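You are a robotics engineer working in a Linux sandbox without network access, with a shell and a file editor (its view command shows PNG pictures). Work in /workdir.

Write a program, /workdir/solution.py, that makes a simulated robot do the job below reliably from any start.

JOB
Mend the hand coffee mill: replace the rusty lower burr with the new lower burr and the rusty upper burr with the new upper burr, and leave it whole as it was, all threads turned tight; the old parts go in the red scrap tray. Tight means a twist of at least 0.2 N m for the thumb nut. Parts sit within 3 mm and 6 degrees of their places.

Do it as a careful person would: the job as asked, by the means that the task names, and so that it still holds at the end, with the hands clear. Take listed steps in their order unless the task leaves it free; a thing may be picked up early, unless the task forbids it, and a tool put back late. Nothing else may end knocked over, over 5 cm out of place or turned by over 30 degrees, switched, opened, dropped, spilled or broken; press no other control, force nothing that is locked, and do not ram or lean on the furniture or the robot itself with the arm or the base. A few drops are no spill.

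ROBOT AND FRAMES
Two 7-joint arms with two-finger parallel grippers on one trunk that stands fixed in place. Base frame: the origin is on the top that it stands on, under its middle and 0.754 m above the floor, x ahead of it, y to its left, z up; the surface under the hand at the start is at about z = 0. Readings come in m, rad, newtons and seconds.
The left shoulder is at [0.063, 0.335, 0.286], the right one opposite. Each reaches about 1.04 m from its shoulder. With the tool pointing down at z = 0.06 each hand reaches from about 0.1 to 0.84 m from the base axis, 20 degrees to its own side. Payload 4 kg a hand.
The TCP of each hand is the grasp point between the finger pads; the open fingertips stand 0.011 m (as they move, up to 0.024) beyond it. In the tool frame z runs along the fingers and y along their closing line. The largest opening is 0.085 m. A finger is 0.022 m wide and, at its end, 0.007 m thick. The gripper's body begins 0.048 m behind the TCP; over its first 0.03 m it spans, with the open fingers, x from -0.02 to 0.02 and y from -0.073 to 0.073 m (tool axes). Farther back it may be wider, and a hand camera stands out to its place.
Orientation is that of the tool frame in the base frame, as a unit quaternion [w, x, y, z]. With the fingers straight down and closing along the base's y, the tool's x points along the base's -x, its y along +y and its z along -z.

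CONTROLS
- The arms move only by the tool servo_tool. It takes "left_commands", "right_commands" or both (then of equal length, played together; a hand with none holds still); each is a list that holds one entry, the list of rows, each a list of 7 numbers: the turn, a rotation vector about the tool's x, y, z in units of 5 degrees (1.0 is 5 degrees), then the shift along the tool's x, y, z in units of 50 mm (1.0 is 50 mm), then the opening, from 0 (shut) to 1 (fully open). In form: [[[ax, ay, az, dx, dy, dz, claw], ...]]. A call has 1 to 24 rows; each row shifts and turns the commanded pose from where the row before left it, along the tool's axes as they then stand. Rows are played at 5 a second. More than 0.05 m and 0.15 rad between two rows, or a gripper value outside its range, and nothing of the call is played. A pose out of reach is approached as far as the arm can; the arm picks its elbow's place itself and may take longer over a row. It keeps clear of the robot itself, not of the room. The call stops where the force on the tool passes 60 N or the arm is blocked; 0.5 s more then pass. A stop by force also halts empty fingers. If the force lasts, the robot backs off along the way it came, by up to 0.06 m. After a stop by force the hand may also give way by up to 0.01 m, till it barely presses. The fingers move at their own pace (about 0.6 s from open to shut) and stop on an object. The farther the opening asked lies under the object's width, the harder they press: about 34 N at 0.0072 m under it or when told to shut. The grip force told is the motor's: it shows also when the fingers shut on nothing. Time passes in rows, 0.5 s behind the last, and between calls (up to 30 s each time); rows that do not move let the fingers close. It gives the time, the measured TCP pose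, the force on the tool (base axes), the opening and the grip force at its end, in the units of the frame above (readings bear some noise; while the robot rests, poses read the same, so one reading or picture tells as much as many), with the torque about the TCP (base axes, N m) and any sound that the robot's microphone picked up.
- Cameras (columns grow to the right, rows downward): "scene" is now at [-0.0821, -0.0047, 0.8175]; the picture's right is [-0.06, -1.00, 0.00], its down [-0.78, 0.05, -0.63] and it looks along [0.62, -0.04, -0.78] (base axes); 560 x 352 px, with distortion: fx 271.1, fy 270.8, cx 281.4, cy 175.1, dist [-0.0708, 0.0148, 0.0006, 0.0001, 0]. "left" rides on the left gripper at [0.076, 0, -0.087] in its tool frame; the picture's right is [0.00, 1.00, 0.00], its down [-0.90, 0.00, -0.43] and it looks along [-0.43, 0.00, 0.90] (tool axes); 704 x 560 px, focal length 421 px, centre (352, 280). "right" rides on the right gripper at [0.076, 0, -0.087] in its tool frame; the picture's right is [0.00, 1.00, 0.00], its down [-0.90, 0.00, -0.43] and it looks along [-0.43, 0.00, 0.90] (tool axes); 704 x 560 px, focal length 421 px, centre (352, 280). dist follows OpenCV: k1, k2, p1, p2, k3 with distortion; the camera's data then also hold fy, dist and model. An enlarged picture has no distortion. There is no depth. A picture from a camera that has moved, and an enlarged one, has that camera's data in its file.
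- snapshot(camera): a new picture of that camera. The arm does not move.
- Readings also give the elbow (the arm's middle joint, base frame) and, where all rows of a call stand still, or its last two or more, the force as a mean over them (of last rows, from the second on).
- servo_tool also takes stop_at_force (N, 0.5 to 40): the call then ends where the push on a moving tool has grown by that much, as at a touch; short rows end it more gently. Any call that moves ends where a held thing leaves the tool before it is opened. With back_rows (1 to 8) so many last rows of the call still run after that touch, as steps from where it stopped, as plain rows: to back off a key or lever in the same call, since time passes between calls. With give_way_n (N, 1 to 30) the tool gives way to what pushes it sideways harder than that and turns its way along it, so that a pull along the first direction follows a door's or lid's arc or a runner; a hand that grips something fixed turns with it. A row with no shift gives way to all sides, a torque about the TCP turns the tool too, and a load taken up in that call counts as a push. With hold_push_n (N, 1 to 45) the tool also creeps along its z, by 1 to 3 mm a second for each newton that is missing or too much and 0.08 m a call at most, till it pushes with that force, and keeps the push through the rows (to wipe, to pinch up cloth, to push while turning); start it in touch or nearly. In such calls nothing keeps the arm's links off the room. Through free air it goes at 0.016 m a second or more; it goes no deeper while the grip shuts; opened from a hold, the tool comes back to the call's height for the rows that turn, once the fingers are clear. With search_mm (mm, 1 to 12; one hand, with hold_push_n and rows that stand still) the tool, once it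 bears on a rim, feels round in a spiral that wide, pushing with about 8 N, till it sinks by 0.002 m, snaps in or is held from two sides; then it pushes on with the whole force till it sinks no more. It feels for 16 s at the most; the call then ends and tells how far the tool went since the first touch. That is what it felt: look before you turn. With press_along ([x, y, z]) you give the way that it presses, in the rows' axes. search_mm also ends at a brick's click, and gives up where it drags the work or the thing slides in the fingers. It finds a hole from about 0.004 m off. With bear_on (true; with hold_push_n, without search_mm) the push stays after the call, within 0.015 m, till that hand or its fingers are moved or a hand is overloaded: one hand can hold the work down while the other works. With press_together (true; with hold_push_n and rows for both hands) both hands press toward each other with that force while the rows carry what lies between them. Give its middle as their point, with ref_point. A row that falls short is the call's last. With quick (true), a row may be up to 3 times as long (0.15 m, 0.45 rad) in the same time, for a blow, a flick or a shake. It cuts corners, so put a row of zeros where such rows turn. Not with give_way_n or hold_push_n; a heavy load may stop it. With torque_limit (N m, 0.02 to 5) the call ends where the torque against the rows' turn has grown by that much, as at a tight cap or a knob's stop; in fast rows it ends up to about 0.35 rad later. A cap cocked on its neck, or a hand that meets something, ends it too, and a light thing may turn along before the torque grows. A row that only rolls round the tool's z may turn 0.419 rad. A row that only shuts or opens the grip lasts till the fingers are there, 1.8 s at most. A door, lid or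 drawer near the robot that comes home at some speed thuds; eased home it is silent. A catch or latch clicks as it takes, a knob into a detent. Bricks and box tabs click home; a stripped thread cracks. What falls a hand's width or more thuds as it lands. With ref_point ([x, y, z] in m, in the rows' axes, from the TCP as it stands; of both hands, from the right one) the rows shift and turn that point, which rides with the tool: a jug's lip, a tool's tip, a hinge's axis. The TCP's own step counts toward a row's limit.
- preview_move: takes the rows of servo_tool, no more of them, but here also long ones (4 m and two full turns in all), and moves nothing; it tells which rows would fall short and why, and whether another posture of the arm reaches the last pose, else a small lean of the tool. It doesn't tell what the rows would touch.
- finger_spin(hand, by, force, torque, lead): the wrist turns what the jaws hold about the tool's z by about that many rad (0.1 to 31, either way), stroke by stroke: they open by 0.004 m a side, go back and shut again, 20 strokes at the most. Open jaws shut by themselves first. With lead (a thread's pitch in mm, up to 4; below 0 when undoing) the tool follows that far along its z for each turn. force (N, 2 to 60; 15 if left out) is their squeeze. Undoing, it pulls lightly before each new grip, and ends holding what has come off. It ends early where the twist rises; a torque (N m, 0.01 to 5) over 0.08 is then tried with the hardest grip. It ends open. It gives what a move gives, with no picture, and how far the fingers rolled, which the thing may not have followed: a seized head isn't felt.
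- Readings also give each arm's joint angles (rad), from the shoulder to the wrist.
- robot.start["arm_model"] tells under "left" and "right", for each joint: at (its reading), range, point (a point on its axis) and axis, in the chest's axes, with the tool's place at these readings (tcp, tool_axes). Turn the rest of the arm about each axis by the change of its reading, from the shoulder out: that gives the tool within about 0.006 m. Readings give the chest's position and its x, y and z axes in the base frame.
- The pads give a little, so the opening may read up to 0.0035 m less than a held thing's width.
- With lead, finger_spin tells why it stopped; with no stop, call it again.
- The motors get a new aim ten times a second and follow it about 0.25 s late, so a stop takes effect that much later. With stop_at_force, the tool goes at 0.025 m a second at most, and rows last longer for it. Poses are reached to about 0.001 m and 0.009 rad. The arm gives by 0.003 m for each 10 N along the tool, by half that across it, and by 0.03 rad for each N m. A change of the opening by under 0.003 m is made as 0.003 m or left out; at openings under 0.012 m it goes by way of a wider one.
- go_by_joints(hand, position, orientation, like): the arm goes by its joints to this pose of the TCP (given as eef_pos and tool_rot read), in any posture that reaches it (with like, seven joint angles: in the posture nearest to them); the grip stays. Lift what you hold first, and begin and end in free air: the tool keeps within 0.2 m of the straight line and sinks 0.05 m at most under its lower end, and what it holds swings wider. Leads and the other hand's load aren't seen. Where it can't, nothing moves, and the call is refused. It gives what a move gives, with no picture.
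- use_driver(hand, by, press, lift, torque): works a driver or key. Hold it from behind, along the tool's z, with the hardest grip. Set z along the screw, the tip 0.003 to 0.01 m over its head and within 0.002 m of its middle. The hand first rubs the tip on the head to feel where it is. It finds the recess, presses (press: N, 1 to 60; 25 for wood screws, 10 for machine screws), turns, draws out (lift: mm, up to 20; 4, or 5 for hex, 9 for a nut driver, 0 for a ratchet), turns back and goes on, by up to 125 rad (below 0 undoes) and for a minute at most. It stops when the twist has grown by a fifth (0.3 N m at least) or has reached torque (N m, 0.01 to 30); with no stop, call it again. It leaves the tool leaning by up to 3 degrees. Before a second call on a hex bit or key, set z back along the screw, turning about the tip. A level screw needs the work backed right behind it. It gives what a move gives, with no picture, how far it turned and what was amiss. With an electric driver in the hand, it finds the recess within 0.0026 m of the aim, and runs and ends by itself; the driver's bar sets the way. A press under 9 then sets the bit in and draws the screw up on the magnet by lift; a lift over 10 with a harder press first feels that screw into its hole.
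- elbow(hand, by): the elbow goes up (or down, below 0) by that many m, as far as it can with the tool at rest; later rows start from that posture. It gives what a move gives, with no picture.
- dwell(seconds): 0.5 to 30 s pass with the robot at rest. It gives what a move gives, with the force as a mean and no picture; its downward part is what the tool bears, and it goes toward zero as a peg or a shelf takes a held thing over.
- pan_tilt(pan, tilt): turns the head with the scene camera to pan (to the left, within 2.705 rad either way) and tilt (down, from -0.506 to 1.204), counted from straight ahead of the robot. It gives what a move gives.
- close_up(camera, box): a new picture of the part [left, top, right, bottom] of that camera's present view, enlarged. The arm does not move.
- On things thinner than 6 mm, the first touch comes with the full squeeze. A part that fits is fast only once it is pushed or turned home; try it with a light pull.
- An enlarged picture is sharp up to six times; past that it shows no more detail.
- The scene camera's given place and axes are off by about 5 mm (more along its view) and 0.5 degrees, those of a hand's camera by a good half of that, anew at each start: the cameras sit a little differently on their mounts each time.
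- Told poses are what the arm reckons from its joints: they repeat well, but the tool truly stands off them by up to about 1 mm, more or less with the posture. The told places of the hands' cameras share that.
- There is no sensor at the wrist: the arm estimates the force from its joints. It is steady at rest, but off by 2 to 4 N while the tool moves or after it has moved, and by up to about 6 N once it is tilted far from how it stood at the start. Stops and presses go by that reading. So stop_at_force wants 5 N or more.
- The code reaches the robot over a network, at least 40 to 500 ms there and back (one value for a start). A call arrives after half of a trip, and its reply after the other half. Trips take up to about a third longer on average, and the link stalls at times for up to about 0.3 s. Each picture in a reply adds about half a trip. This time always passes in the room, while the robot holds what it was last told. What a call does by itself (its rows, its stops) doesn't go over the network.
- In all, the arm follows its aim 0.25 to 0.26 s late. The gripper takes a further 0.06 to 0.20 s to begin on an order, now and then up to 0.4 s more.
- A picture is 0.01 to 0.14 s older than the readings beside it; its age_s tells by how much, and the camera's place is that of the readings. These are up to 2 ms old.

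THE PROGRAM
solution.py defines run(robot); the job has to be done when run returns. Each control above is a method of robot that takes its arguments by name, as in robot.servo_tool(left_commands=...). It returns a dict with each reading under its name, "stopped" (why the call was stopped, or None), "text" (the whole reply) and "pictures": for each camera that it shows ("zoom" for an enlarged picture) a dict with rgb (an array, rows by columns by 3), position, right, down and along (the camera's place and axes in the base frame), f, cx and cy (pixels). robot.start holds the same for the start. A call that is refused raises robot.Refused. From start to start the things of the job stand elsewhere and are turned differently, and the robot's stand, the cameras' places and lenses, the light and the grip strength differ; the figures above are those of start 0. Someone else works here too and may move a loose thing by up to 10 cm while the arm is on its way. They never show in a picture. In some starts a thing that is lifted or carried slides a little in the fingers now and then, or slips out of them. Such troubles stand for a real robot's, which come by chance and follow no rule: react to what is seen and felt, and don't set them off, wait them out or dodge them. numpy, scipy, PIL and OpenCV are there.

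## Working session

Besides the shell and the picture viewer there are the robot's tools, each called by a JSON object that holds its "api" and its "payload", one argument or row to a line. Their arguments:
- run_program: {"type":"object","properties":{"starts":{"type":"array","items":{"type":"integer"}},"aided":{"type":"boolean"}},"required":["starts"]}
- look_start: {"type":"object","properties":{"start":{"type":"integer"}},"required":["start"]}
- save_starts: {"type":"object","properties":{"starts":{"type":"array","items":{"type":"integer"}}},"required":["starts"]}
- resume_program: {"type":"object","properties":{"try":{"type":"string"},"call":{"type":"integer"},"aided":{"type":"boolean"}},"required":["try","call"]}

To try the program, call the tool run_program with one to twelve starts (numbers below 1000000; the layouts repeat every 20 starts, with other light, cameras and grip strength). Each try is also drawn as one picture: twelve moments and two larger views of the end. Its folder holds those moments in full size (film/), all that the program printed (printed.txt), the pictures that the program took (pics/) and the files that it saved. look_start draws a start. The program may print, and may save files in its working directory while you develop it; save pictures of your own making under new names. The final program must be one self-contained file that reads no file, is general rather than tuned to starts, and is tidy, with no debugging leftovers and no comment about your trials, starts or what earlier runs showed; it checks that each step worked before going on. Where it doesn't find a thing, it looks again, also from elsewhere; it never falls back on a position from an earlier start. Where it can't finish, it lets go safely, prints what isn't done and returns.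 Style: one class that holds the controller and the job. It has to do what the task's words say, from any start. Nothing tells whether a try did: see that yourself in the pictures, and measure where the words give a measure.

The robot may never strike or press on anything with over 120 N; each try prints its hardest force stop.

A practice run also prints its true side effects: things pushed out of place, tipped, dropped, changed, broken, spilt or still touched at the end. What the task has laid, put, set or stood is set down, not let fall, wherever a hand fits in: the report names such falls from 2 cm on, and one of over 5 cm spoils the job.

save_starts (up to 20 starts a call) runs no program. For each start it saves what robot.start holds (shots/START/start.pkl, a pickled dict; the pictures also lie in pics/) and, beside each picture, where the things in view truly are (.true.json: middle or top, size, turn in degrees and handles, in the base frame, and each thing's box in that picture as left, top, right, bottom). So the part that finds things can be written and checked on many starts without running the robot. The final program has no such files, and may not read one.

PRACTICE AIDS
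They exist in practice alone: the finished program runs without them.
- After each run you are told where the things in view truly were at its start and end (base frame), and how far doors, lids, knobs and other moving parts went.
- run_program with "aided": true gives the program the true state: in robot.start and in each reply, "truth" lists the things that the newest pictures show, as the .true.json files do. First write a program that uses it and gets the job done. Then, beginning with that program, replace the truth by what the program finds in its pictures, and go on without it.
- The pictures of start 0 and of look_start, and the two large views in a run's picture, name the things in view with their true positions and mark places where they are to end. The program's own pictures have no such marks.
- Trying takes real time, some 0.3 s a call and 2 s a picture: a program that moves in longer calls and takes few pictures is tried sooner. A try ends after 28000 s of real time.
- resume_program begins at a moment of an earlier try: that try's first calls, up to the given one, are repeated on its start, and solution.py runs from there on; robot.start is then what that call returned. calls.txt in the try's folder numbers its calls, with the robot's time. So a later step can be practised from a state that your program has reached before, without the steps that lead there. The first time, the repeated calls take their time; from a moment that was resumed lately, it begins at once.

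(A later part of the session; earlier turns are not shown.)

View /tmp/a.png

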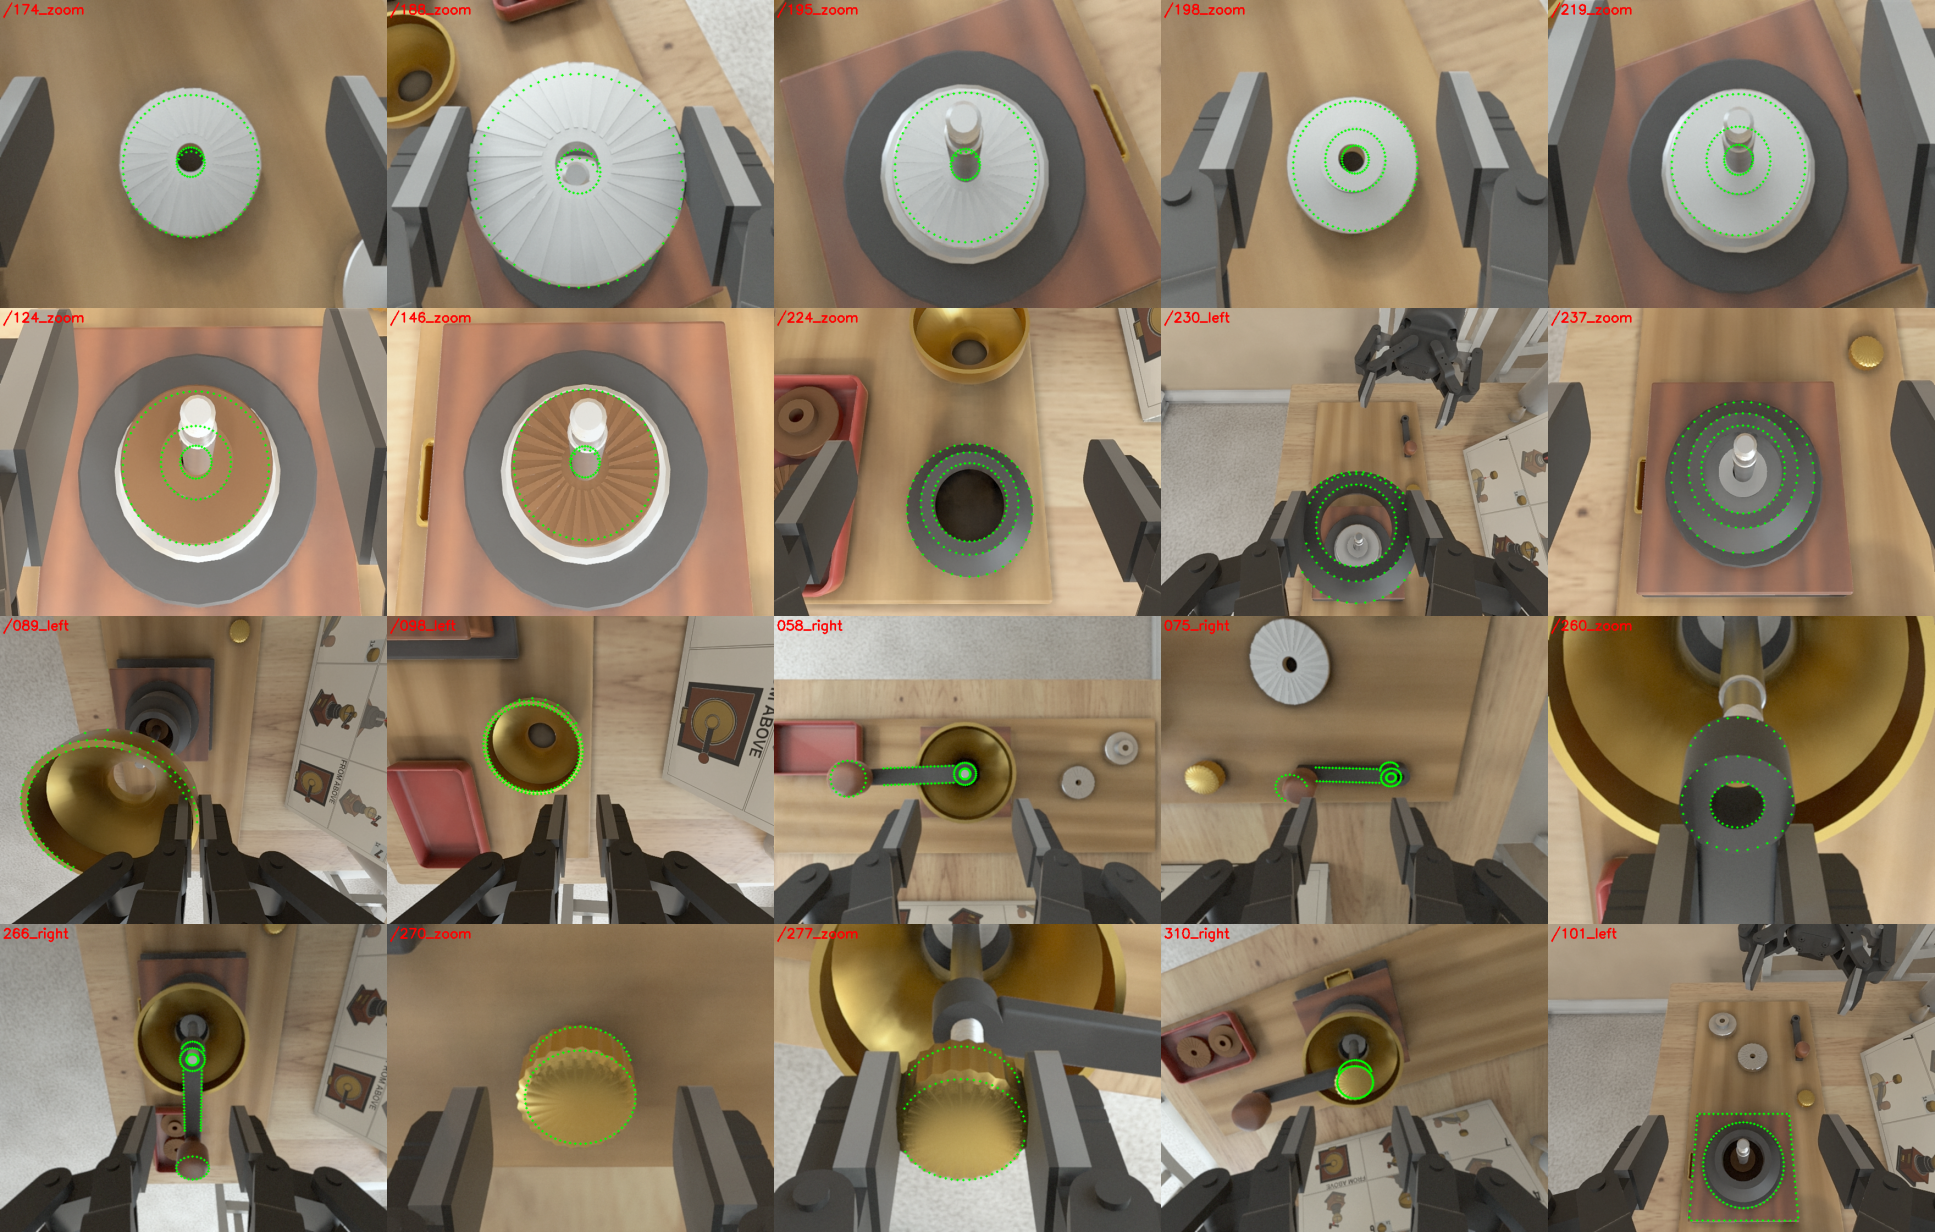

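```bash
cd /workdir; cat dev/core.py
```

```text
"""Mend a hand coffee mill: take it apart, swap both burrs and build it up again.

All parts sit on one upright shaft. Burrs and housing are held with the hand
tilted, so that the shaft passes in front of the palm. Things are found by
fitting their edges to the pictures of the hand cameras.

Poses are 4 x 4 matrices in the base frame; lengths are in m, angles in degrees.
A thing's origin is the middle of its foot (for the crank: of its hub).
"""
from types import SimpleNamespace

import cv2
import numpy as np
from numpy.linalg import inv, norm
from scipy.ndimage import gaussian_filter1d
from scipy.spatial import cKDTree
from scipy.spatial.transform import Rotation

MM = 0.001
UP = np.array([0.0, 0.0, 1.0])


def shift(x=0.0, y=0.0, z=0.0):
    pose = np.eye(4)
    pose[:3, 3] = x, y, z
    return pose


def turn(x=0.0, y=0.0, z=0.0):
    pose = np.eye(4)
    pose[:3, :3] = Rotation.from_rotvec([x, y, z], degrees=True).as_matrix()
    return pose


def turn_of(pose):
    return Rotation.from_matrix(pose[:3, :3]).as_rotvec(degrees=True)


def yaw_of(pose):
    return np.degrees(np.arctan2(-pose[0, 1], pose[1, 1]))


def lean_of(pose):
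    return np.degrees(np.arccos(np.clip(pose[2, 2], -1, 1)))


def wrap(angle):
    return (angle + 180) % 360 - 180


def apply(pose, points):
    return points @ pose[:3, :3].T + pose[:3, 3]


def nudge(pose, by, angles=(0, 0, 0)):
    """Shift a pose and turn it about its own origin, both in base axes."""
    return shift(*(pose[:3, 3] + by)) @ turn(*angles) @ shift(*-pose[:3, 3]) @ pose


def attitude(heading, tilt):
    """Tool with its camera toward the heading, the fingers tilted that way."""
    return turn(z=heading) @ turn(y=-tilt) @ turn(x=180)


def ring(radius, z, count=48, wall=0, x=0):
    """Points, tangents and facing of a round edge, given in mm.

    A top edge faces up; one at the foot of a wall faces out (1) or in (-1).
    """
    angles = np.linspace(0, 2 * np.pi, count, endpoint=False)
    out = np.column_stack([np.cos(angles), np.sin(angles), np.zeros(count)])
    facing = wall * out if wall else np.tile(UP, (count, 1))
    return np.stack([(radius * out + [x, 0, z]) * MM, np.cross(UP, out), facing], 1)


def line(start, end, count=20):
    """Points, tangents and facing of a straight top edge, given in mm."""
    along = np.subtract(end, start) / norm(np.subtract(end, start))
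    return np.array([[p * MM, along, UP] for p in np.linspace(start, end, count)])


def oblong(x, y, z, corner=3, count=20):
    u, v = x - corner, y - corner
    return np.vstack([line((-u, s * y, z), (u, s * y, z), count) for s in (-1, 1)]
                     + [line((s * x, -v, z), (s * x, v, z), count) for s in (-1, 1)])


def shape(edges, face=None, bulk=(), **more):
    """A thing's edges, points of its own colour and points the hand must avoid."""
    return SimpleNamespace(edges=np.vstack(edges), face=np.vstack(face or edges)[:, 0],
                           bulk=np.vstack([*edges, *bulk])[:, 0], **more)


# seat: height of a part's foot over the mill's foot; foot: radius it stands on;
# tilt, tip, width, opening: how it is gripped; aside: how far from the mill it waits.
LOWER_BURR = shape(
    [ring(26.9, 12.3, 72), ring(27, 0, wall=1), ring(5.6, 12, 32), ring(5.6, 0, 16, -1)],
    [ring(23, 12, 16), ring(13, 12, 8)], colour="steel", seat=0.104, foot=0.027,
    tilt=50, tip=(0.0015, 0, 0.0015), width=0.054, opening=0.074, aside=0.17)
UPPER_BURR = shape(
    [ring(27, 12, 72), ring(27, 1, wall=1), ring(12.5, 22), ring(5.6, 22, 32)],
    [ring(23, 12, 16), ring(10, 22, 8)], colour="steel", seat=0.117, foot=0.027,
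    tilt=50, tip=(0.0015, 0, 0.002), width=0.054, opening=0.074, aside=0.17)
HOUSING = shape(
    [ring(27, 70), ring(20.7, 70), ring(39, 44), ring(39, 0, wall=1)],
    [ring(34, 48, 16), ring(24, 70, 8)], colour="iron", seat=0.092, foot=0.039,
    tilt=50, tip=(0.0015, 0, 0.056), width=0.054, opening=0.078, aside=0.28)
HOPPER = shape(
    [ring(44.9, 54, 72), ring(41.9, 54, 72), ring(44.9, 38, 24, 1)],
    [ring(42, 54, 16), ring(30, 54, 8)], colour="brass", seat=0.152, foot=0.02,
    tilt=0, tip=(0, -0.0428, 0.041), width=0.004, opening=0.016, aside=0.15)
CRANK = shape(
    [ring(9, 14, 32), ring(4.35, 14, 32), ring(9, 0, 32, 1), ring(13, 39, 24, x=83),
     line((10, 7, 11.5), (68, 7, 11.5)), line((10, -7, 11.5), (68, -7, 11.5))],
    [ring(6.5, 14, 8), line((14, 0, 12), (60, 0, 12), 10)], [ring(13, 44, 12, x=83)],
    colour="iron", seat=0.212, foot=0.009,
    tilt=0, tip=(-0.021, 0, 0.003), width=0.014, opening=0.036, aside=0.27)
NUT = shape(
    [ring(13.6, 16.5, 64), ring(13.7, 4, 64, 1)], [ring(11, 17, 12), ring(5, 18, 6)],
    colour="brass", seat=0.226, foot=0.0075,
    tilt=0, tip=(0, 0, 0.004), width=0.028, opening=0.044, aside=0.11)
TRAY = shape(
    [oblong(75, 45, 26, 14), oblong(72, 42, 26, 12)], [oblong(69, 39, 26, count=6)],
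    colour="red", foot=0.045)
BASE = shape(
    [ring(49.8, 92, 64), oblong(62.5, 62.5, 88)],
    bulk=[oblong(78, 78, 12), line((0, 0, 100), (0, 0, 238))])
BOARD = shape(
    [oblong(120, 340, 0, count=60)],
    bulk=[oblong(120 - inset, 340 - inset, 0, count=100) for inset in (0, 8, 16, 24)])

SHAPES = {
    "thumb nut": NUT, "crank": CRANK, "hopper": HOPPER, "housing": HOUSING,
    "rusty upper burr": UPPER_BURR, "rusty lower burr": LOWER_BURR,
    "new lower burr": LOWER_BURR, "new upper burr": UPPER_BURR,
    "tray": TRAY, "base": BASE, "board": BOARD}

STEPS = [
    ("right", "thumb nut", "bench"), ("right", "crank", "bench"),
    ("left", "hopper", "bench"), ("left", "housing", "bench"),
    ("left", "rusty upper burr", "tray"), ("left", "rusty lower burr", "tray"),
    ("right", "new lower burr", "mill"), ("right", "new upper burr", "mill"),
    ("left", "housing", "mill"), ("left", "hopper", "mill"),
    ("right", "crank", "mill"), ("right", "thumb nut", "mill")]

SIDE = {"left": 1, "right": -1}
FULL_OPENING = 0.085
BOARD_THICKNESS = 0.012
TRAY_FLOOR = 0.004
SHAFT_TOP = 0.238
CRANK_SAG = 2.5
THREAD_PITCH = 0.00125
THREAD_LENGTH = 0.005
STROKE = 300
TIGHT = 0.4
ATTEMPTS = 6


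class MillMender:
    def __init__(self, robot):
        self.robot = robot
        self.reading = robot.start
        self.aim = {hand: self.tool(hand) for hand in SIDE}
        self.opening = dict.fromkeys(SIDE, FULL_OPENING)
        self.camera_error = {hand: np.eye(4) for hand in SIDE}
        self.pose = {}
        self.mill = {}
        self.held = None
        self.crank_yaw = None
        self.nut_tight = False

    # ---------------------------------------------------------------- moving

    def tool(self, hand):
        w, x, y, z = self.reading[hand + "_tool_rot"]
        pose = shift(*self.reading[hand + "_eef_pos"])
        pose[:3, :3] = Rotation.from_quat([x, y, z, w]).as_matrix()
        return pose

    def width(self, hand):
        return self.reading[hand + "_gripper_width"]

    @staticmethod
    def heading(hand, tool):
        """The tool's heading, counted within the range of that wrist."""
        middle = -40 * SIDE[hand]
        return middle + wrap(yaw_of(tool) + 180 - middle)

    def path(self, hand, start, goal, step):
        """Poses on the way to the goal, turning the way that the wrist can."""
        first, last = self.heading(hand, start), self.heading(hand, goal)
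        swing = turn_of(inv(turn(z=last - first) @ start) @ goal)
        way = goal[:3, 3] - start[:3, 3]
        count = 1 + int(max(norm(way) / step, np.hypot(last - first, norm(swing)) / 7.5))
        return [nudge(start, k * way, (0, 0, k * (last - first))) @ turn(*k * swing)
                for k in np.arange(1, count + 1) / count]

    def play(self, hand, poses, **options):
        """Lead the tool through the poses; tell whether it got to the last one."""
        claw = min(1.0, self.opening[hand] / FULL_OPENING)
        steps = [inv(a) @ b for a, b in zip([self.aim[hand], *poses], poses)]
        rows = np.round([[*turn_of(s) / 5, *s[:3, 3] / 0.05, claw] for s in steps], 6)
        for first in range(0, len(rows), 24):
            commands = {hand + "_commands": [rows[first:first + 24].tolist()]}
            self.reading = self.robot.servo_tool(**commands, **options)
            through = not self.reading["stopped"] and "out of reach" not in self.reading["text"]
            if not through:
                break
        self.aim[hand] = poses[-1] if through else self.tool(hand)
        if self.held and self.held.hand == hand:
            self.follow_held()
        return through

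    def follow_held(self):
        """Keep track of the part in the fingers and notice when it is gone."""
        hand, name = self.held.hand, self.held.name
        if ("left the tool" in (self.reading["stopped"] or "")
                or self.width(hand) < 0.4 * SHAPES[name].width):
            self.held = None
            raise RuntimeError(f"the {name} slipped out of the fingers")
        self.pose[name] = self.tool(hand) @ self.held.pose

    def move(self, hand, *goals):
        """Move through free air."""
        poses = [self.aim[hand]]
        for goal in goals:
            poses += self.path(hand, poses[-1], goal, 0.03 if self.held else 0.045)
        if not self.play(hand, poses[1:]):
            raise RuntimeError(f"the {hand} hand did not get where it should")
        tool, aim = self.tool(hand), self.aim[hand]
        self.aim[hand] = nudge(aim, 0.4 * (tool - aim)[:3, 3], 0.4 * turn_of(tool @ inv(aim)))

    def travel(self, hand, goal):
        """Go up, across over everything on the bench, and down to the goal."""
        start = self.aim[hand]
        near = norm((goal - start)[:2, 3]) < 0.03 and norm(turn_of(inv(start) @ goal)) < 15
        level = self.safe_height()
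        over = [shift(z=level - p[2, 3]) @ p for p in (start, goal) if p[2, 3] < level]
        self.move(hand, *([] if near else over), goal)

    def safe_height(self):
        if "base" not in self.pose:
            return 0.36
        hanging = 0.035
        if self.held:
            hanging = max(hanging, (self.aim[self.held.hand] - self.pose[self.held.name])[2, 3])
        return self.pose["base"][2, 3] + SHAFT_TOP + 0.025 + hanging

    def feel(self, hand, by, force=7, step=0.005):
        """Move straight up or down until something resists; tell whether nothing did."""
        start = self.aim[hand]
        poses = self.path(hand, start, shift(z=by) @ start, step)
        free = self.play(hand, poses, stop_at_force=force)
        if "on the row's line" in self.reading["text"]:
            self.aim[hand] = shift(z=(self.tool(hand) - start)[2, 3]) @ start
        return free

    def roll(self, hand, angle, step=23, **options):
        """Turn the tool about its own axis, following the thread of the nut."""
        angles = np.linspace(0, angle, 2 + int(abs(angle) / step))[1:]
        poses = [self.aim[hand] @ turn(z=a) for a in angles]
        return self.play(hand, [p @ shift(z=THREAD_PITCH * a / 360)
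                                for p, a in zip(poses, angles)], **options)

    def fingers(self, hand, opening):
        self.opening[hand] = opening
        self.play(hand, [self.aim[hand]])

    def stand_by(self, hand):
        """Take a hand out of the other one's way."""
        goal = shift(0.45, 0.37 * SIDE[hand], 0.36) @ attitude(-60 * SIDE[hand], 25)
        if norm((goal - self.aim[hand])[:3, 3]) > 0.02:
            self.travel(hand, goal)

    @staticmethod
    def reach(opening):
        """How far the fingertips stand beyond the TCP."""
        return np.sqrt(0.0571 ** 2 - (opening / 2 - 0.0055) ** 2) - 0.0328

    def hand_boxes(self, opening):
        """Low and high corners of boxes round fingers, palm, camera and wrist."""
        half, tip = opening / 2, self.reach(opening)
        finger = np.array([
            [(-0.011, half, tip - 0.038), (0.011, half + 0.007, tip)],
            [(-0.008, half, tip - 0.042), (0.008, half + 0.014, tip - 0.006)],
            [(-0.018, half - 0.001, tip - 0.075), (0.018, half + 0.034, tip - 0.041)]])
        boxes = np.sort([
            *finger, *finger * [1, -1, 1],
            [(-0.02, -0.07, -0.09), (0.02, 0.07, -0.048)],
            [(-0.056, -0.04, -0.15), (0.04, 0.04, -0.083)],
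            [(0.06, -0.025, -0.125), (0.098, 0.025, -0.095)],
            [(-0.05, -0.05, -0.36), (0.05, 0.05, -0.15)]], axis=1)
        return boxes[:, 0], boxes[:, 1]

    # ---------------------------------------------------------------- seeing

    def view_of(self, hand, picture):
        told = shift(*picture["position"])
        axes = np.column_stack([picture[key] for key in ("right", "down", "along")])
        told[:3, :3] = Rotation.from_matrix(axes).as_matrix()
        image = np.log(cv2.GaussianBlur(np.float32(picture["rgb"]), (0, 0), 0.7) + 10)
        return SimpleNamespace(
            hand=hand, image=image, told=told, tool=self.tool(hand), opening=self.width(hand),
            focus=picture["f"], centre=np.array([picture["cx"], picture["cy"]]) - 0.5)

    def camera(self, view):
        return view.told @ self.camera_error[view.hand]

    def project(self, view, points):
        local = apply(inv(self.camera(view)), points)
        return view.centre + view.focus * local[..., :2] / np.maximum(local[..., 2:], 0.01)

    @staticmethod
    def sample(image, pixels):
        x, y = np.float32(pixels[..., 0]), np.float32(pixels[..., 1])
        return cv2.remap(image, x, y, cv2.INTER_LINEAR, borderMode=cv2.BORDER_REPLICATE)

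    def snapshot(self, hand):
        return self.view_of(hand, self.robot.snapshot(camera=hand)["pictures"][hand])

    def close_up(self, hand, points, margin=0.014):
        """An enlarged picture that takes in the points."""
        whole = self.whole_view[hand]
        now = SimpleNamespace(**vars(whole))
        now.told = self.tool(hand) @ inv(whole.tool) @ whole.told
        size = np.array(whole.image.shape[1::-1])
        pixels = np.clip(self.project(now, points), 0, size)
        low, high = pixels.min(0), pixels.max(0)
        border = margin * now.focus / norm(points.mean(0) - now.told[:3, 3])
        half = size / 2 * np.clip(((high - low + 2 * border) / size).max(), 0.2, 0.9)
        middle = np.clip((low + high) / 2, half, size - half)
        box = [int(round(v)) for v in (*middle - half, *middle + half)]
        return self.view_of(hand, self.robot.close_up(camera=hand, box=box)["pictures"]["zoom"])

    def in_sight(self, view, points):
        """Which points lie in the picture and are not hidden by the fingers."""
        pixels = self.project(view, points)
        inside = ((pixels > 4) & (pixels < np.array(view.image.shape[1::-1]) - 5)).all(1)
        eye = (inv(view.tool) @ self.camera(view))[:3, 3]
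        rays = apply(inv(view.tool), points)[:, None] - eye + 1e-9
        low, high = (corners[:6] - eye for corners in self.hand_boxes(view.opening))
        a, b = (low - 0.001) / rays, (high + 0.001) / rays
        enter, leave = np.minimum(a, b).max(2), np.maximum(a, b).min(2)
        return inside & ~((enter < leave) & (enter < 1) & (leave > 0)).any(1)

    def edges_near(self, view, kind, pose, band):
        """Look across each visible edge point for the four strongest picture edges.

        Gives how each point moves across its edge with the pose, and the
        distances (in m at the thing) and strengths of those picture edges.
        """
        points = apply(pose, kind.edges[:, 0])
        tangents, facing = (kind.edges[:, k] @ pose[:3, :3].T for k in (1, 2))
        eye = self.camera(view)[:3, 3]
        seen = self.in_sight(view, points) & (((eye - points) * facing).sum(1) > 0.005)
        if seen.sum() < 12:
            return np.zeros((0, 6)), np.zeros((0, 4)), np.zeros((0, 4)), np.zeros(0)
        points, tangents = points[seen], tangents[seen]
        pixel = apply(inv(self.camera(view)), points)[:, 2].mean() / view.focus
        pixels = self.project(view, points)
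        along = self.project(view, points + 1e-4 * tangents) - pixels
        along /= norm(along, axis=1, keepdims=True)
        across = along[:, ::-1] * [1, -1]
        motions = [*np.eye(3), *(np.cross(np.radians(a), points - pose[:3, 3]) for a in np.eye(3))]
        slopes = np.column_stack([
            ((self.project(view, points + 1e-4 * m) - pixels) * across).sum(1) for m in motions])
        span = int(band / pixel) + 5
        scan = pixels[:, None] + np.arange(-span, span + 1)[:, None] * across[:, None]
        profile = np.mean([self.sample(view.image, scan + k * along[:, None])
                           for k in (-3, -1.5, 0, 1.5, 3)], axis=0)
        change = norm(gaussian_filter1d(profile, 0.8, axis=1, order=1), axis=2)
        before, here, after = change[:, :-2], change[:, 1:-1], change[:, 2:]
        peaks = np.where((here > before) & (here >= after), here, 0)
        fine = np.clip((after - before) / (2 * (2 * here - before - after) + 1e-9), -0.5, 0.5)
        best = np.argsort(-peaks, axis=1)[:, :4]
        offsets = best + 1 - span + np.take_along_axis(fine, best, 1)
        height = np.take_along_axis(peaks, best, 1)
        strength = height ** 2 / (height ** 2 + max(0.015, 3 * np.percentile(change, 30)) ** 2)
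        slack = np.full(len(points), max(0.9 * pixel, 0.3 * MM))
        return slopes * 1e4 * pixel, offsets * pixel, strength, slack

    def fit(self, views, kind, guess, slide=0.005, rise=0.0003, lean=0.2, spin=0.0):
        """Fit a shape to pictures, within the given doubt about its pose.

        Gives the pose and the share of its edges that the pictures bear out.
        """
        doubt = np.array([slide, slide, rise, lean, lean, spin])
        random = np.random.default_rng(0)
        total, pose = np.zeros(6), guess
        for band in (1.6 * slide, 0.5 * slide, 0.15 * slide):
            found = [self.edges_near(view, kind, pose, max(band, MM)) for view in views]
            slopes, offsets, strength, slack = (np.concatenate(part) for part in zip(*found))
            if len(slopes) < 20:
                return guess, 0.0
            slack = np.maximum(slack, 0.06 * band)[:, None]
            slopes, offsets = slopes * doubt / slack, offsets / slack
            odds = strength.ravel().astype(float) ** 2 + 1e-9
            draws = random.choice(odds.size, (400, 5), p=odds / odds.sum())
            steps = self.solve(slopes[draws // 4], offsets.ravel()[draws], 1.0, total)
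            steps[0] = 0
            for keep in (20, 10, 5, 3, 1, 1):
                misses = offsets - (steps @ slopes.T)[:, :, None]
                match = strength * np.exp(-misses ** 2 / 2)
                merit = match.max(2).mean(1) - 0.006 * ((total + steps) ** 2).sum(1)
                match = match[np.argsort(-merit)[:keep]]
                targets = offsets[np.arange(len(offsets)), match.argmax(2)]
                steps = self.solve(slopes[None], targets, 0.3 * match.max(2)[:, :, None], total)
            total = total + steps[0]
            pose = nudge(guess, (total * doubt)[:3], (total * doubt)[3:])
        return pose, float(match.max(2).mean())

    @staticmethod
    def solve(slopes, targets, weights, so_far):
        """Many weighted least-squares steps at once, each drawn toward the first guess."""
        weighted = np.swapaxes(slopes * weights, 1, 2)
        return np.linalg.solve(weighted @ slopes + np.eye(6),
                               weighted @ targets[:, :, None] - so_far[:, None])[:, :, 0]

    @staticmethod
    def colour_mask(view, colour):
        red, green, blue = np.moveaxis(view.image, 2, 0)
        grey = np.abs(red - blue) < 0.3
        light = green - np.percentile(green, 65)
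        return np.float32({
            "steel": grey & (light > -0.5), "iron": grey & (light < -0.25),
            "brass": (green - blue > 0.55) & (red - green < 0.5),
            "red": (red - green > 0.55) & (green - blue < 0.2)}[colour])

    def spots(self, view, kind, level, count=4):
        """Poses at that level where the picture has a patch of the shape's colour and size."""
        mask = self.colour_mask(view, kind.colour)
        rows, columns = np.nonzero(mask[::3, ::3])
        camera = self.camera(view)
        pixels = (3 * np.column_stack([columns, rows]) - view.centre) / view.focus
        rays = np.column_stack([pixels, np.ones(len(rows))]) @ camera[:3, :3].T
        rays = rays[rays[:, 2] < -0.4][:30000]
        if not len(rays):
            return []
        depth = (level + kind.face[0, 2] - camera[2, 3]) / rays[:, 2:]
        anchors = camera[:3, 3] + depth * rays
        around = self.surroundings(kind)
        yaws = {id(CRANK): range(0, 360, 8), id(TRAY): range(0, 180, 6)}.get(id(kind), [0])
        found = []
        for yaw in yaws:
            face, rim = apply(turn(z=yaw), kind.face), apply(turn(z=yaw), around)
            places = anchors - face[0]
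            inner, outer = (self.sample(mask, self.project(view, places[:, None] + p)).mean(1)
                            for p in (face, rim))
            merit = inner - 0.7 * outer
            for _ in range(count):
                best = places[merit.argmax()]
                if merit.max() > 0.42:
                    tied = (merit > merit.max() - 0.03) & (norm(places - best, axis=1) < 0.015)
                    found.append((merit.max(), shift(*places[tied].mean(0)) @ turn(z=yaw)))
                merit[norm(places - best, axis=1) < 0.03] = 0
        return [pose for _, pose in sorted(found, key=lambda item: -item[0])[:count]]

    @staticmethod
    def surroundings(kind):
        """Points a little outside the outline of a shape."""
        outward = ring(1, 0, 16, wall=1)[:, 2]
        return kind.bulk[(kind.bulk @ outward.T).argmax(0)] + 0.008 * outward

    def ribs(self, view, pose):
        """How strongly the top of a burr shows teeth."""
        points = np.array([ring(r, 12.3, 240)[:, 0] for r in np.arange(17, 25.5, 0.5)])
        light = self.sample(view.image[:, :, 1], self.project(view, apply(pose, points))).mean(0)
        ripple = np.abs(light - gaussian_filter1d(light, 4, mode="wrap"))
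        return float(np.median(ripple.reshape(24, 10).max(1)))
```

```bash
cd /workdir; cat dev/off.py; echo ------; cat /tmp/t.py; echo ------; cat dev/base.py; echo -----; ls runs shots | head -60
```

```text
import sys,json,pickle,time
sys.path.insert(0,'/workdir/dev')
from core import *
import core
from rect import load
np.set_printoptions(precision=2,suppress=True,linewidth=200)
class Fake:
    start=pickle.load(open('/workdir/shots/0/start.pkl','rb'))
    class Refused(Exception): pass
m=MillMender(Fake())
MOUNT={}
for h in SIDE:
    v=m.view_of(h,Fake.start['pictures'][h]); MOUNT[h]=inv(v.tool)@v.told
def V(f,h,w=0.085):
    c=load(f) if isinstance(f,str) else f
    v=m.view_of(h,c); v.tool=v.told@inv(MOUNT[h]); v.opening=w; v.rgb=c['rgb']; return v
def draw(v,items,txt=''):
    im=(255*(v.rgb/255)**0.7).astype(np.uint8)[:,:,::-1].copy()
    for kind,pose in items:
        P=apply(pose,kind.edges[:,0]); F=kind.edges[:,2]@pose[:3,:3].T
        ok=m.in_sight(v,P)&(((m.camera(v)[:3,3]-P)*F).sum(1)>0.005)
        for p in m.project(v,P[ok]): cv2.circle(im,(int(p[0]*8),int(p[1]*8)),14,(0,255,0),-1,cv2.LINE_AA,3)
    cv2.putText(im,txt,(5,25),0,0.8,(0,0,255),2)
    return im
def sheet(ims,n,sc,out='/tmp/a.png'):
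    ims=[cv2.resize(i,(int(704*sc),int(560*sc)),interpolation=cv2.INTER_AREA) for i in ims]
    ims+=[ims[0]*0]*(-len(ims)%n)
    cv2.imwrite(out,np.vstack([np.hstack(ims[i:i+n]) for i in range(0,len(ims),n)]))
------
import sys; sys.path.insert(0,'/workdir/dev')
from off import *
a='/workdir/runs/006_start0/pics/'; b='/workdir/runs/008_start0/pics/'
m.camera_error['left']=shift(-0.0025); m.camera_error['right']=shift(0.002)
C=[(b+'174_zoom','right',.072,LOWER_BURR,(.486,-.175,.012),0),(b+'188_zoom','right',.056,LOWER_BURR,(.506,.02,.255),0),(b+'195_zoom','right',.072,LOWER_BURR,(.506,.019,.116),0),
(b+'198_zoom','right',.045,UPPER_BURR,(.545,-.25,.012),0),(b+'219_zoom','right',.045,UPPER_BURR,(.506,.02,.129),0),(a+'124_zoom','left',.045,UPPER_BURR,(.505,.02,.129),0),(a+'146_zoom','left',.072,LOWER_BURR,(.506,.02,.116),0),
(b+'224_zoom','left',.08,HOUSING,(.416,.301,.012),0),(b+'230_left','left',.054,HOUSING,(.508,.023,.272),0),(b+'237_zoom','left',.08,HOUSING,(.506,.02,.104),0),
(a+'089_left','left',.004,HOPPER,(.505,.022,.265),0),(a+'098_left','left',.016,HOPPER,(.415,.171,.012),0),(a+'058_right','right',.05,CRANK,(.505,.02,.224),92),(a+'075_right','right',.04,CRANK,(.396,-.261,.012),90),
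(b+'260_zoom','right',.014,CRANK,(.507,.02,.255),90),(b+'266_right','right',.04,CRANK,(.505,.02,.224),89),(b+'270_zoom','right',.04,NUT,(.396,-.09,.012),0),(b+'277_zoom','right',.028,NUT,(.509,.019,.254),0),(b+'310_right','right',.042,NUT,(.505,.02,.238),0),(a+'101_left','left',.08,BASE,(.505,.02,.012),0)]
ims=[]; rg=np.random.default_rng(1)
for f,h,w,k,p,yaw in C:
    v=V(f,h,w); T=shift(*p)@turn(z=yaw)@turn(y=2.5 if k is CRANK else 0); out=[]; t=time.time()
    for kw in (dict(),dict(rise=0.003,lean=3)):
        R=[]
        for i in range(6):
            g=nudge(T,[*rg.normal(0,0.003,2),rg.normal(0,kw.get('rise',0)*.6)])
            P,s=m.fit([v],k,g,spin=4 if k in(CRANK,BASE) and k.edges.shape==k.edges.shape else 0,**kw) if False else m.fit([v],k,g,spin=4*(k is CRANK or k is BASE),**kw)
            R.append([*(P-T)[:3,3]*1000,*turn_of(P@inv(T)),s])
        out+=[np.median(R,0),np.ptp(R,axis=0)[:3].max().round(1)]
        if not kw: ims.append(draw(v,[(k,P)],f[-9:]))
    print(f[-9:],*out,round((time.time()-t)/12,2))
sheet(ims,5,0.55)
------
import numpy as np, time
from scipy.spatial.transform import Rotation as Rot
def Rz(a): return Rot.from_rotvec([0,0,np.radians(a)]).as_matrix()
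def Ry(a): return Rot.from_rotvec([0,np.radians(a),0]).as_matrix()
def O(h,t): return Rz(h)@Ry(-t)@np.diag([1.,-1,-1])
Z=np.array([0,0,1.])
CAM=np.array([0.076,0,-0.087]); AX=np.array([[0,1,0],[-0.9032,0,-0.4292],[-0.4292,0,0.9032]]).T
def camat(P,h,t,d):
    R=O(h,t); return np.array(P)-d*R@AX[:,2]-R@CAM,R
class B:
    def __init__(s,robot):
        s.r=robot; s.last=robot.start; H=('left','right')
        s.claw={h:(min(1,s.last[h+'_gripper_width']/0.085) if s.last[h+'_grip_force']<1 else 0.) for h in H}
        s.cmd={h:s.pose(h) for h in H}; s.k={h:1 for h in H}; s.t0=time.time(); s.truth=None
    def pose(s,h):
        q=s.last[h+'_tool_rot']
        return np.array(s.last[h+'_eef_pos'],float),Rot.from_quat([q[1],q[2],q[3],q[0]]).as_matrix()
    def log(s,h,tag=''):
        l=s.last; p,R=s.pose(h)
        print(h[0],tag,'t',l.get('time'),'rt',int(time.time()-s.t0),'p',l[h+'_eef_pos'],'e',np.round(1000*(p-s.cmd[h][0]),1),np.round(Rot.from_matrix(R@s.cmd[h][1].T).as_rotvec(degrees=True),1),'F',l[h+'_contact_force'],'T',l[h+'_wrist_torque'],'w',l[h+'_gripper_width'],'g',l[h+'_grip_force'],'j',np.round(l[h+'_joint angles'],1).tolist(),[x for x in l['text'].split('\n') if not x.startswith(('left_','right_','chest','head','time','left j','right j'))])
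    def go(s,h,p=None,R=None,w=None,step=0.04,astep=0.14,roll=0,still=0,tag='',sync=False,**kw):
        p0,R0=s.cmd[h]
        p=p0 if p is None else np.array(p,float); R=R0 if R is None else R
        if w is not None: s.claw[h]=min(1,w/0.085)
        rv=Rot.from_matrix(R0.T@R).as_rotvec()
        if roll: rv=np.array([0,0,np.radians(roll)]); R=R0@Rz(roll)
        n=int(max(1,np.ceil(np.linalg.norm(p-p0)/step),np.ceil(np.linalg.norm(rv)/astep)))
        rows=[];Rc=R0
        for i in range(n):
            d=Rc.T@(p-p0)/n
            rows.append([*(np.degrees(rv/n)/5),*(d/0.05),s.claw[h]])
            Rc=Rc@Rot.from_rotvec(rv/n).as_matrix()
        rows+=[[0]*6+[s.claw[h]]]*still
        for i in range(0,len(rows),24):
            s.last=s.r.servo_tool(**{h+'_commands':[np.round(rows[i:i+24],6).tolist()]},**kw)
            if s.last['stopped']: break
        s.cmd[h]=(p,R); s.log(h,f'go {tag}')
        if 'out of reach' in s.last['text'] or 'short by' in s.last['text'] or s.last['stopped'] or sync or 'hold_push_n' in kw or 'give_way_n' in kw: s.cmd[h]=s.pose(h)
        return s.last
    def by(s,h,d,**kw): return s.go(h,s.cmd[h][0]+d,**kw)
    def snap(s,c):
        o=s.r.snapshot(camera=c); s.truth=o.get('truth'); return o
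    def zoom(s,c,P,k=4):
        p,R=s.pose(c)
        v=(R@AX).T@(np.array(P)-p-R@CAM); u=352+421.2*v[0]/v[2]; w=280+421.2*v[1]/v[2]
        a,b=352/k,280/k; u=np.clip(u,a,704-a); w=np.clip(w,b,560-b)
        o=s.r.close_up(camera=c,box=[int(round(x)) for x in(u-a,w-b,u+a,w+b)])
        s.truth=o.get('truth'); return o
    def tr(s,*names):
        for t in s.truth or []:
            if any(n in t['name'] for n in names): print('   TRUE',t['name'],t.get('centre'),t['yaw'],t.get('tilt'),t.get('foot_top_z'))
    def safe(s,*a,**k):
        o=s.go(*a,**k)
        if o['stopped']: raise RuntimeError(o['stopped'])
G=np.array([-0.006,0,0.0135])
M=np.array([0.505,0.02,0]); NUT=M+[-0.11,-0.11,0.012]; CR=M+[-0.11,-0.28,0.012]; HO=M+[-0.09,0.15,0.012]; HS=M+[-0.09,0.28,0.012]
-----
runs:
002_start0
003_start0
004_start0
005_start0
006_start0
007_start0
008_start0

shots:
0
1
10
11
12
13
14
15
16
17
18
19
2
3
4
5
6
7
8
9
```

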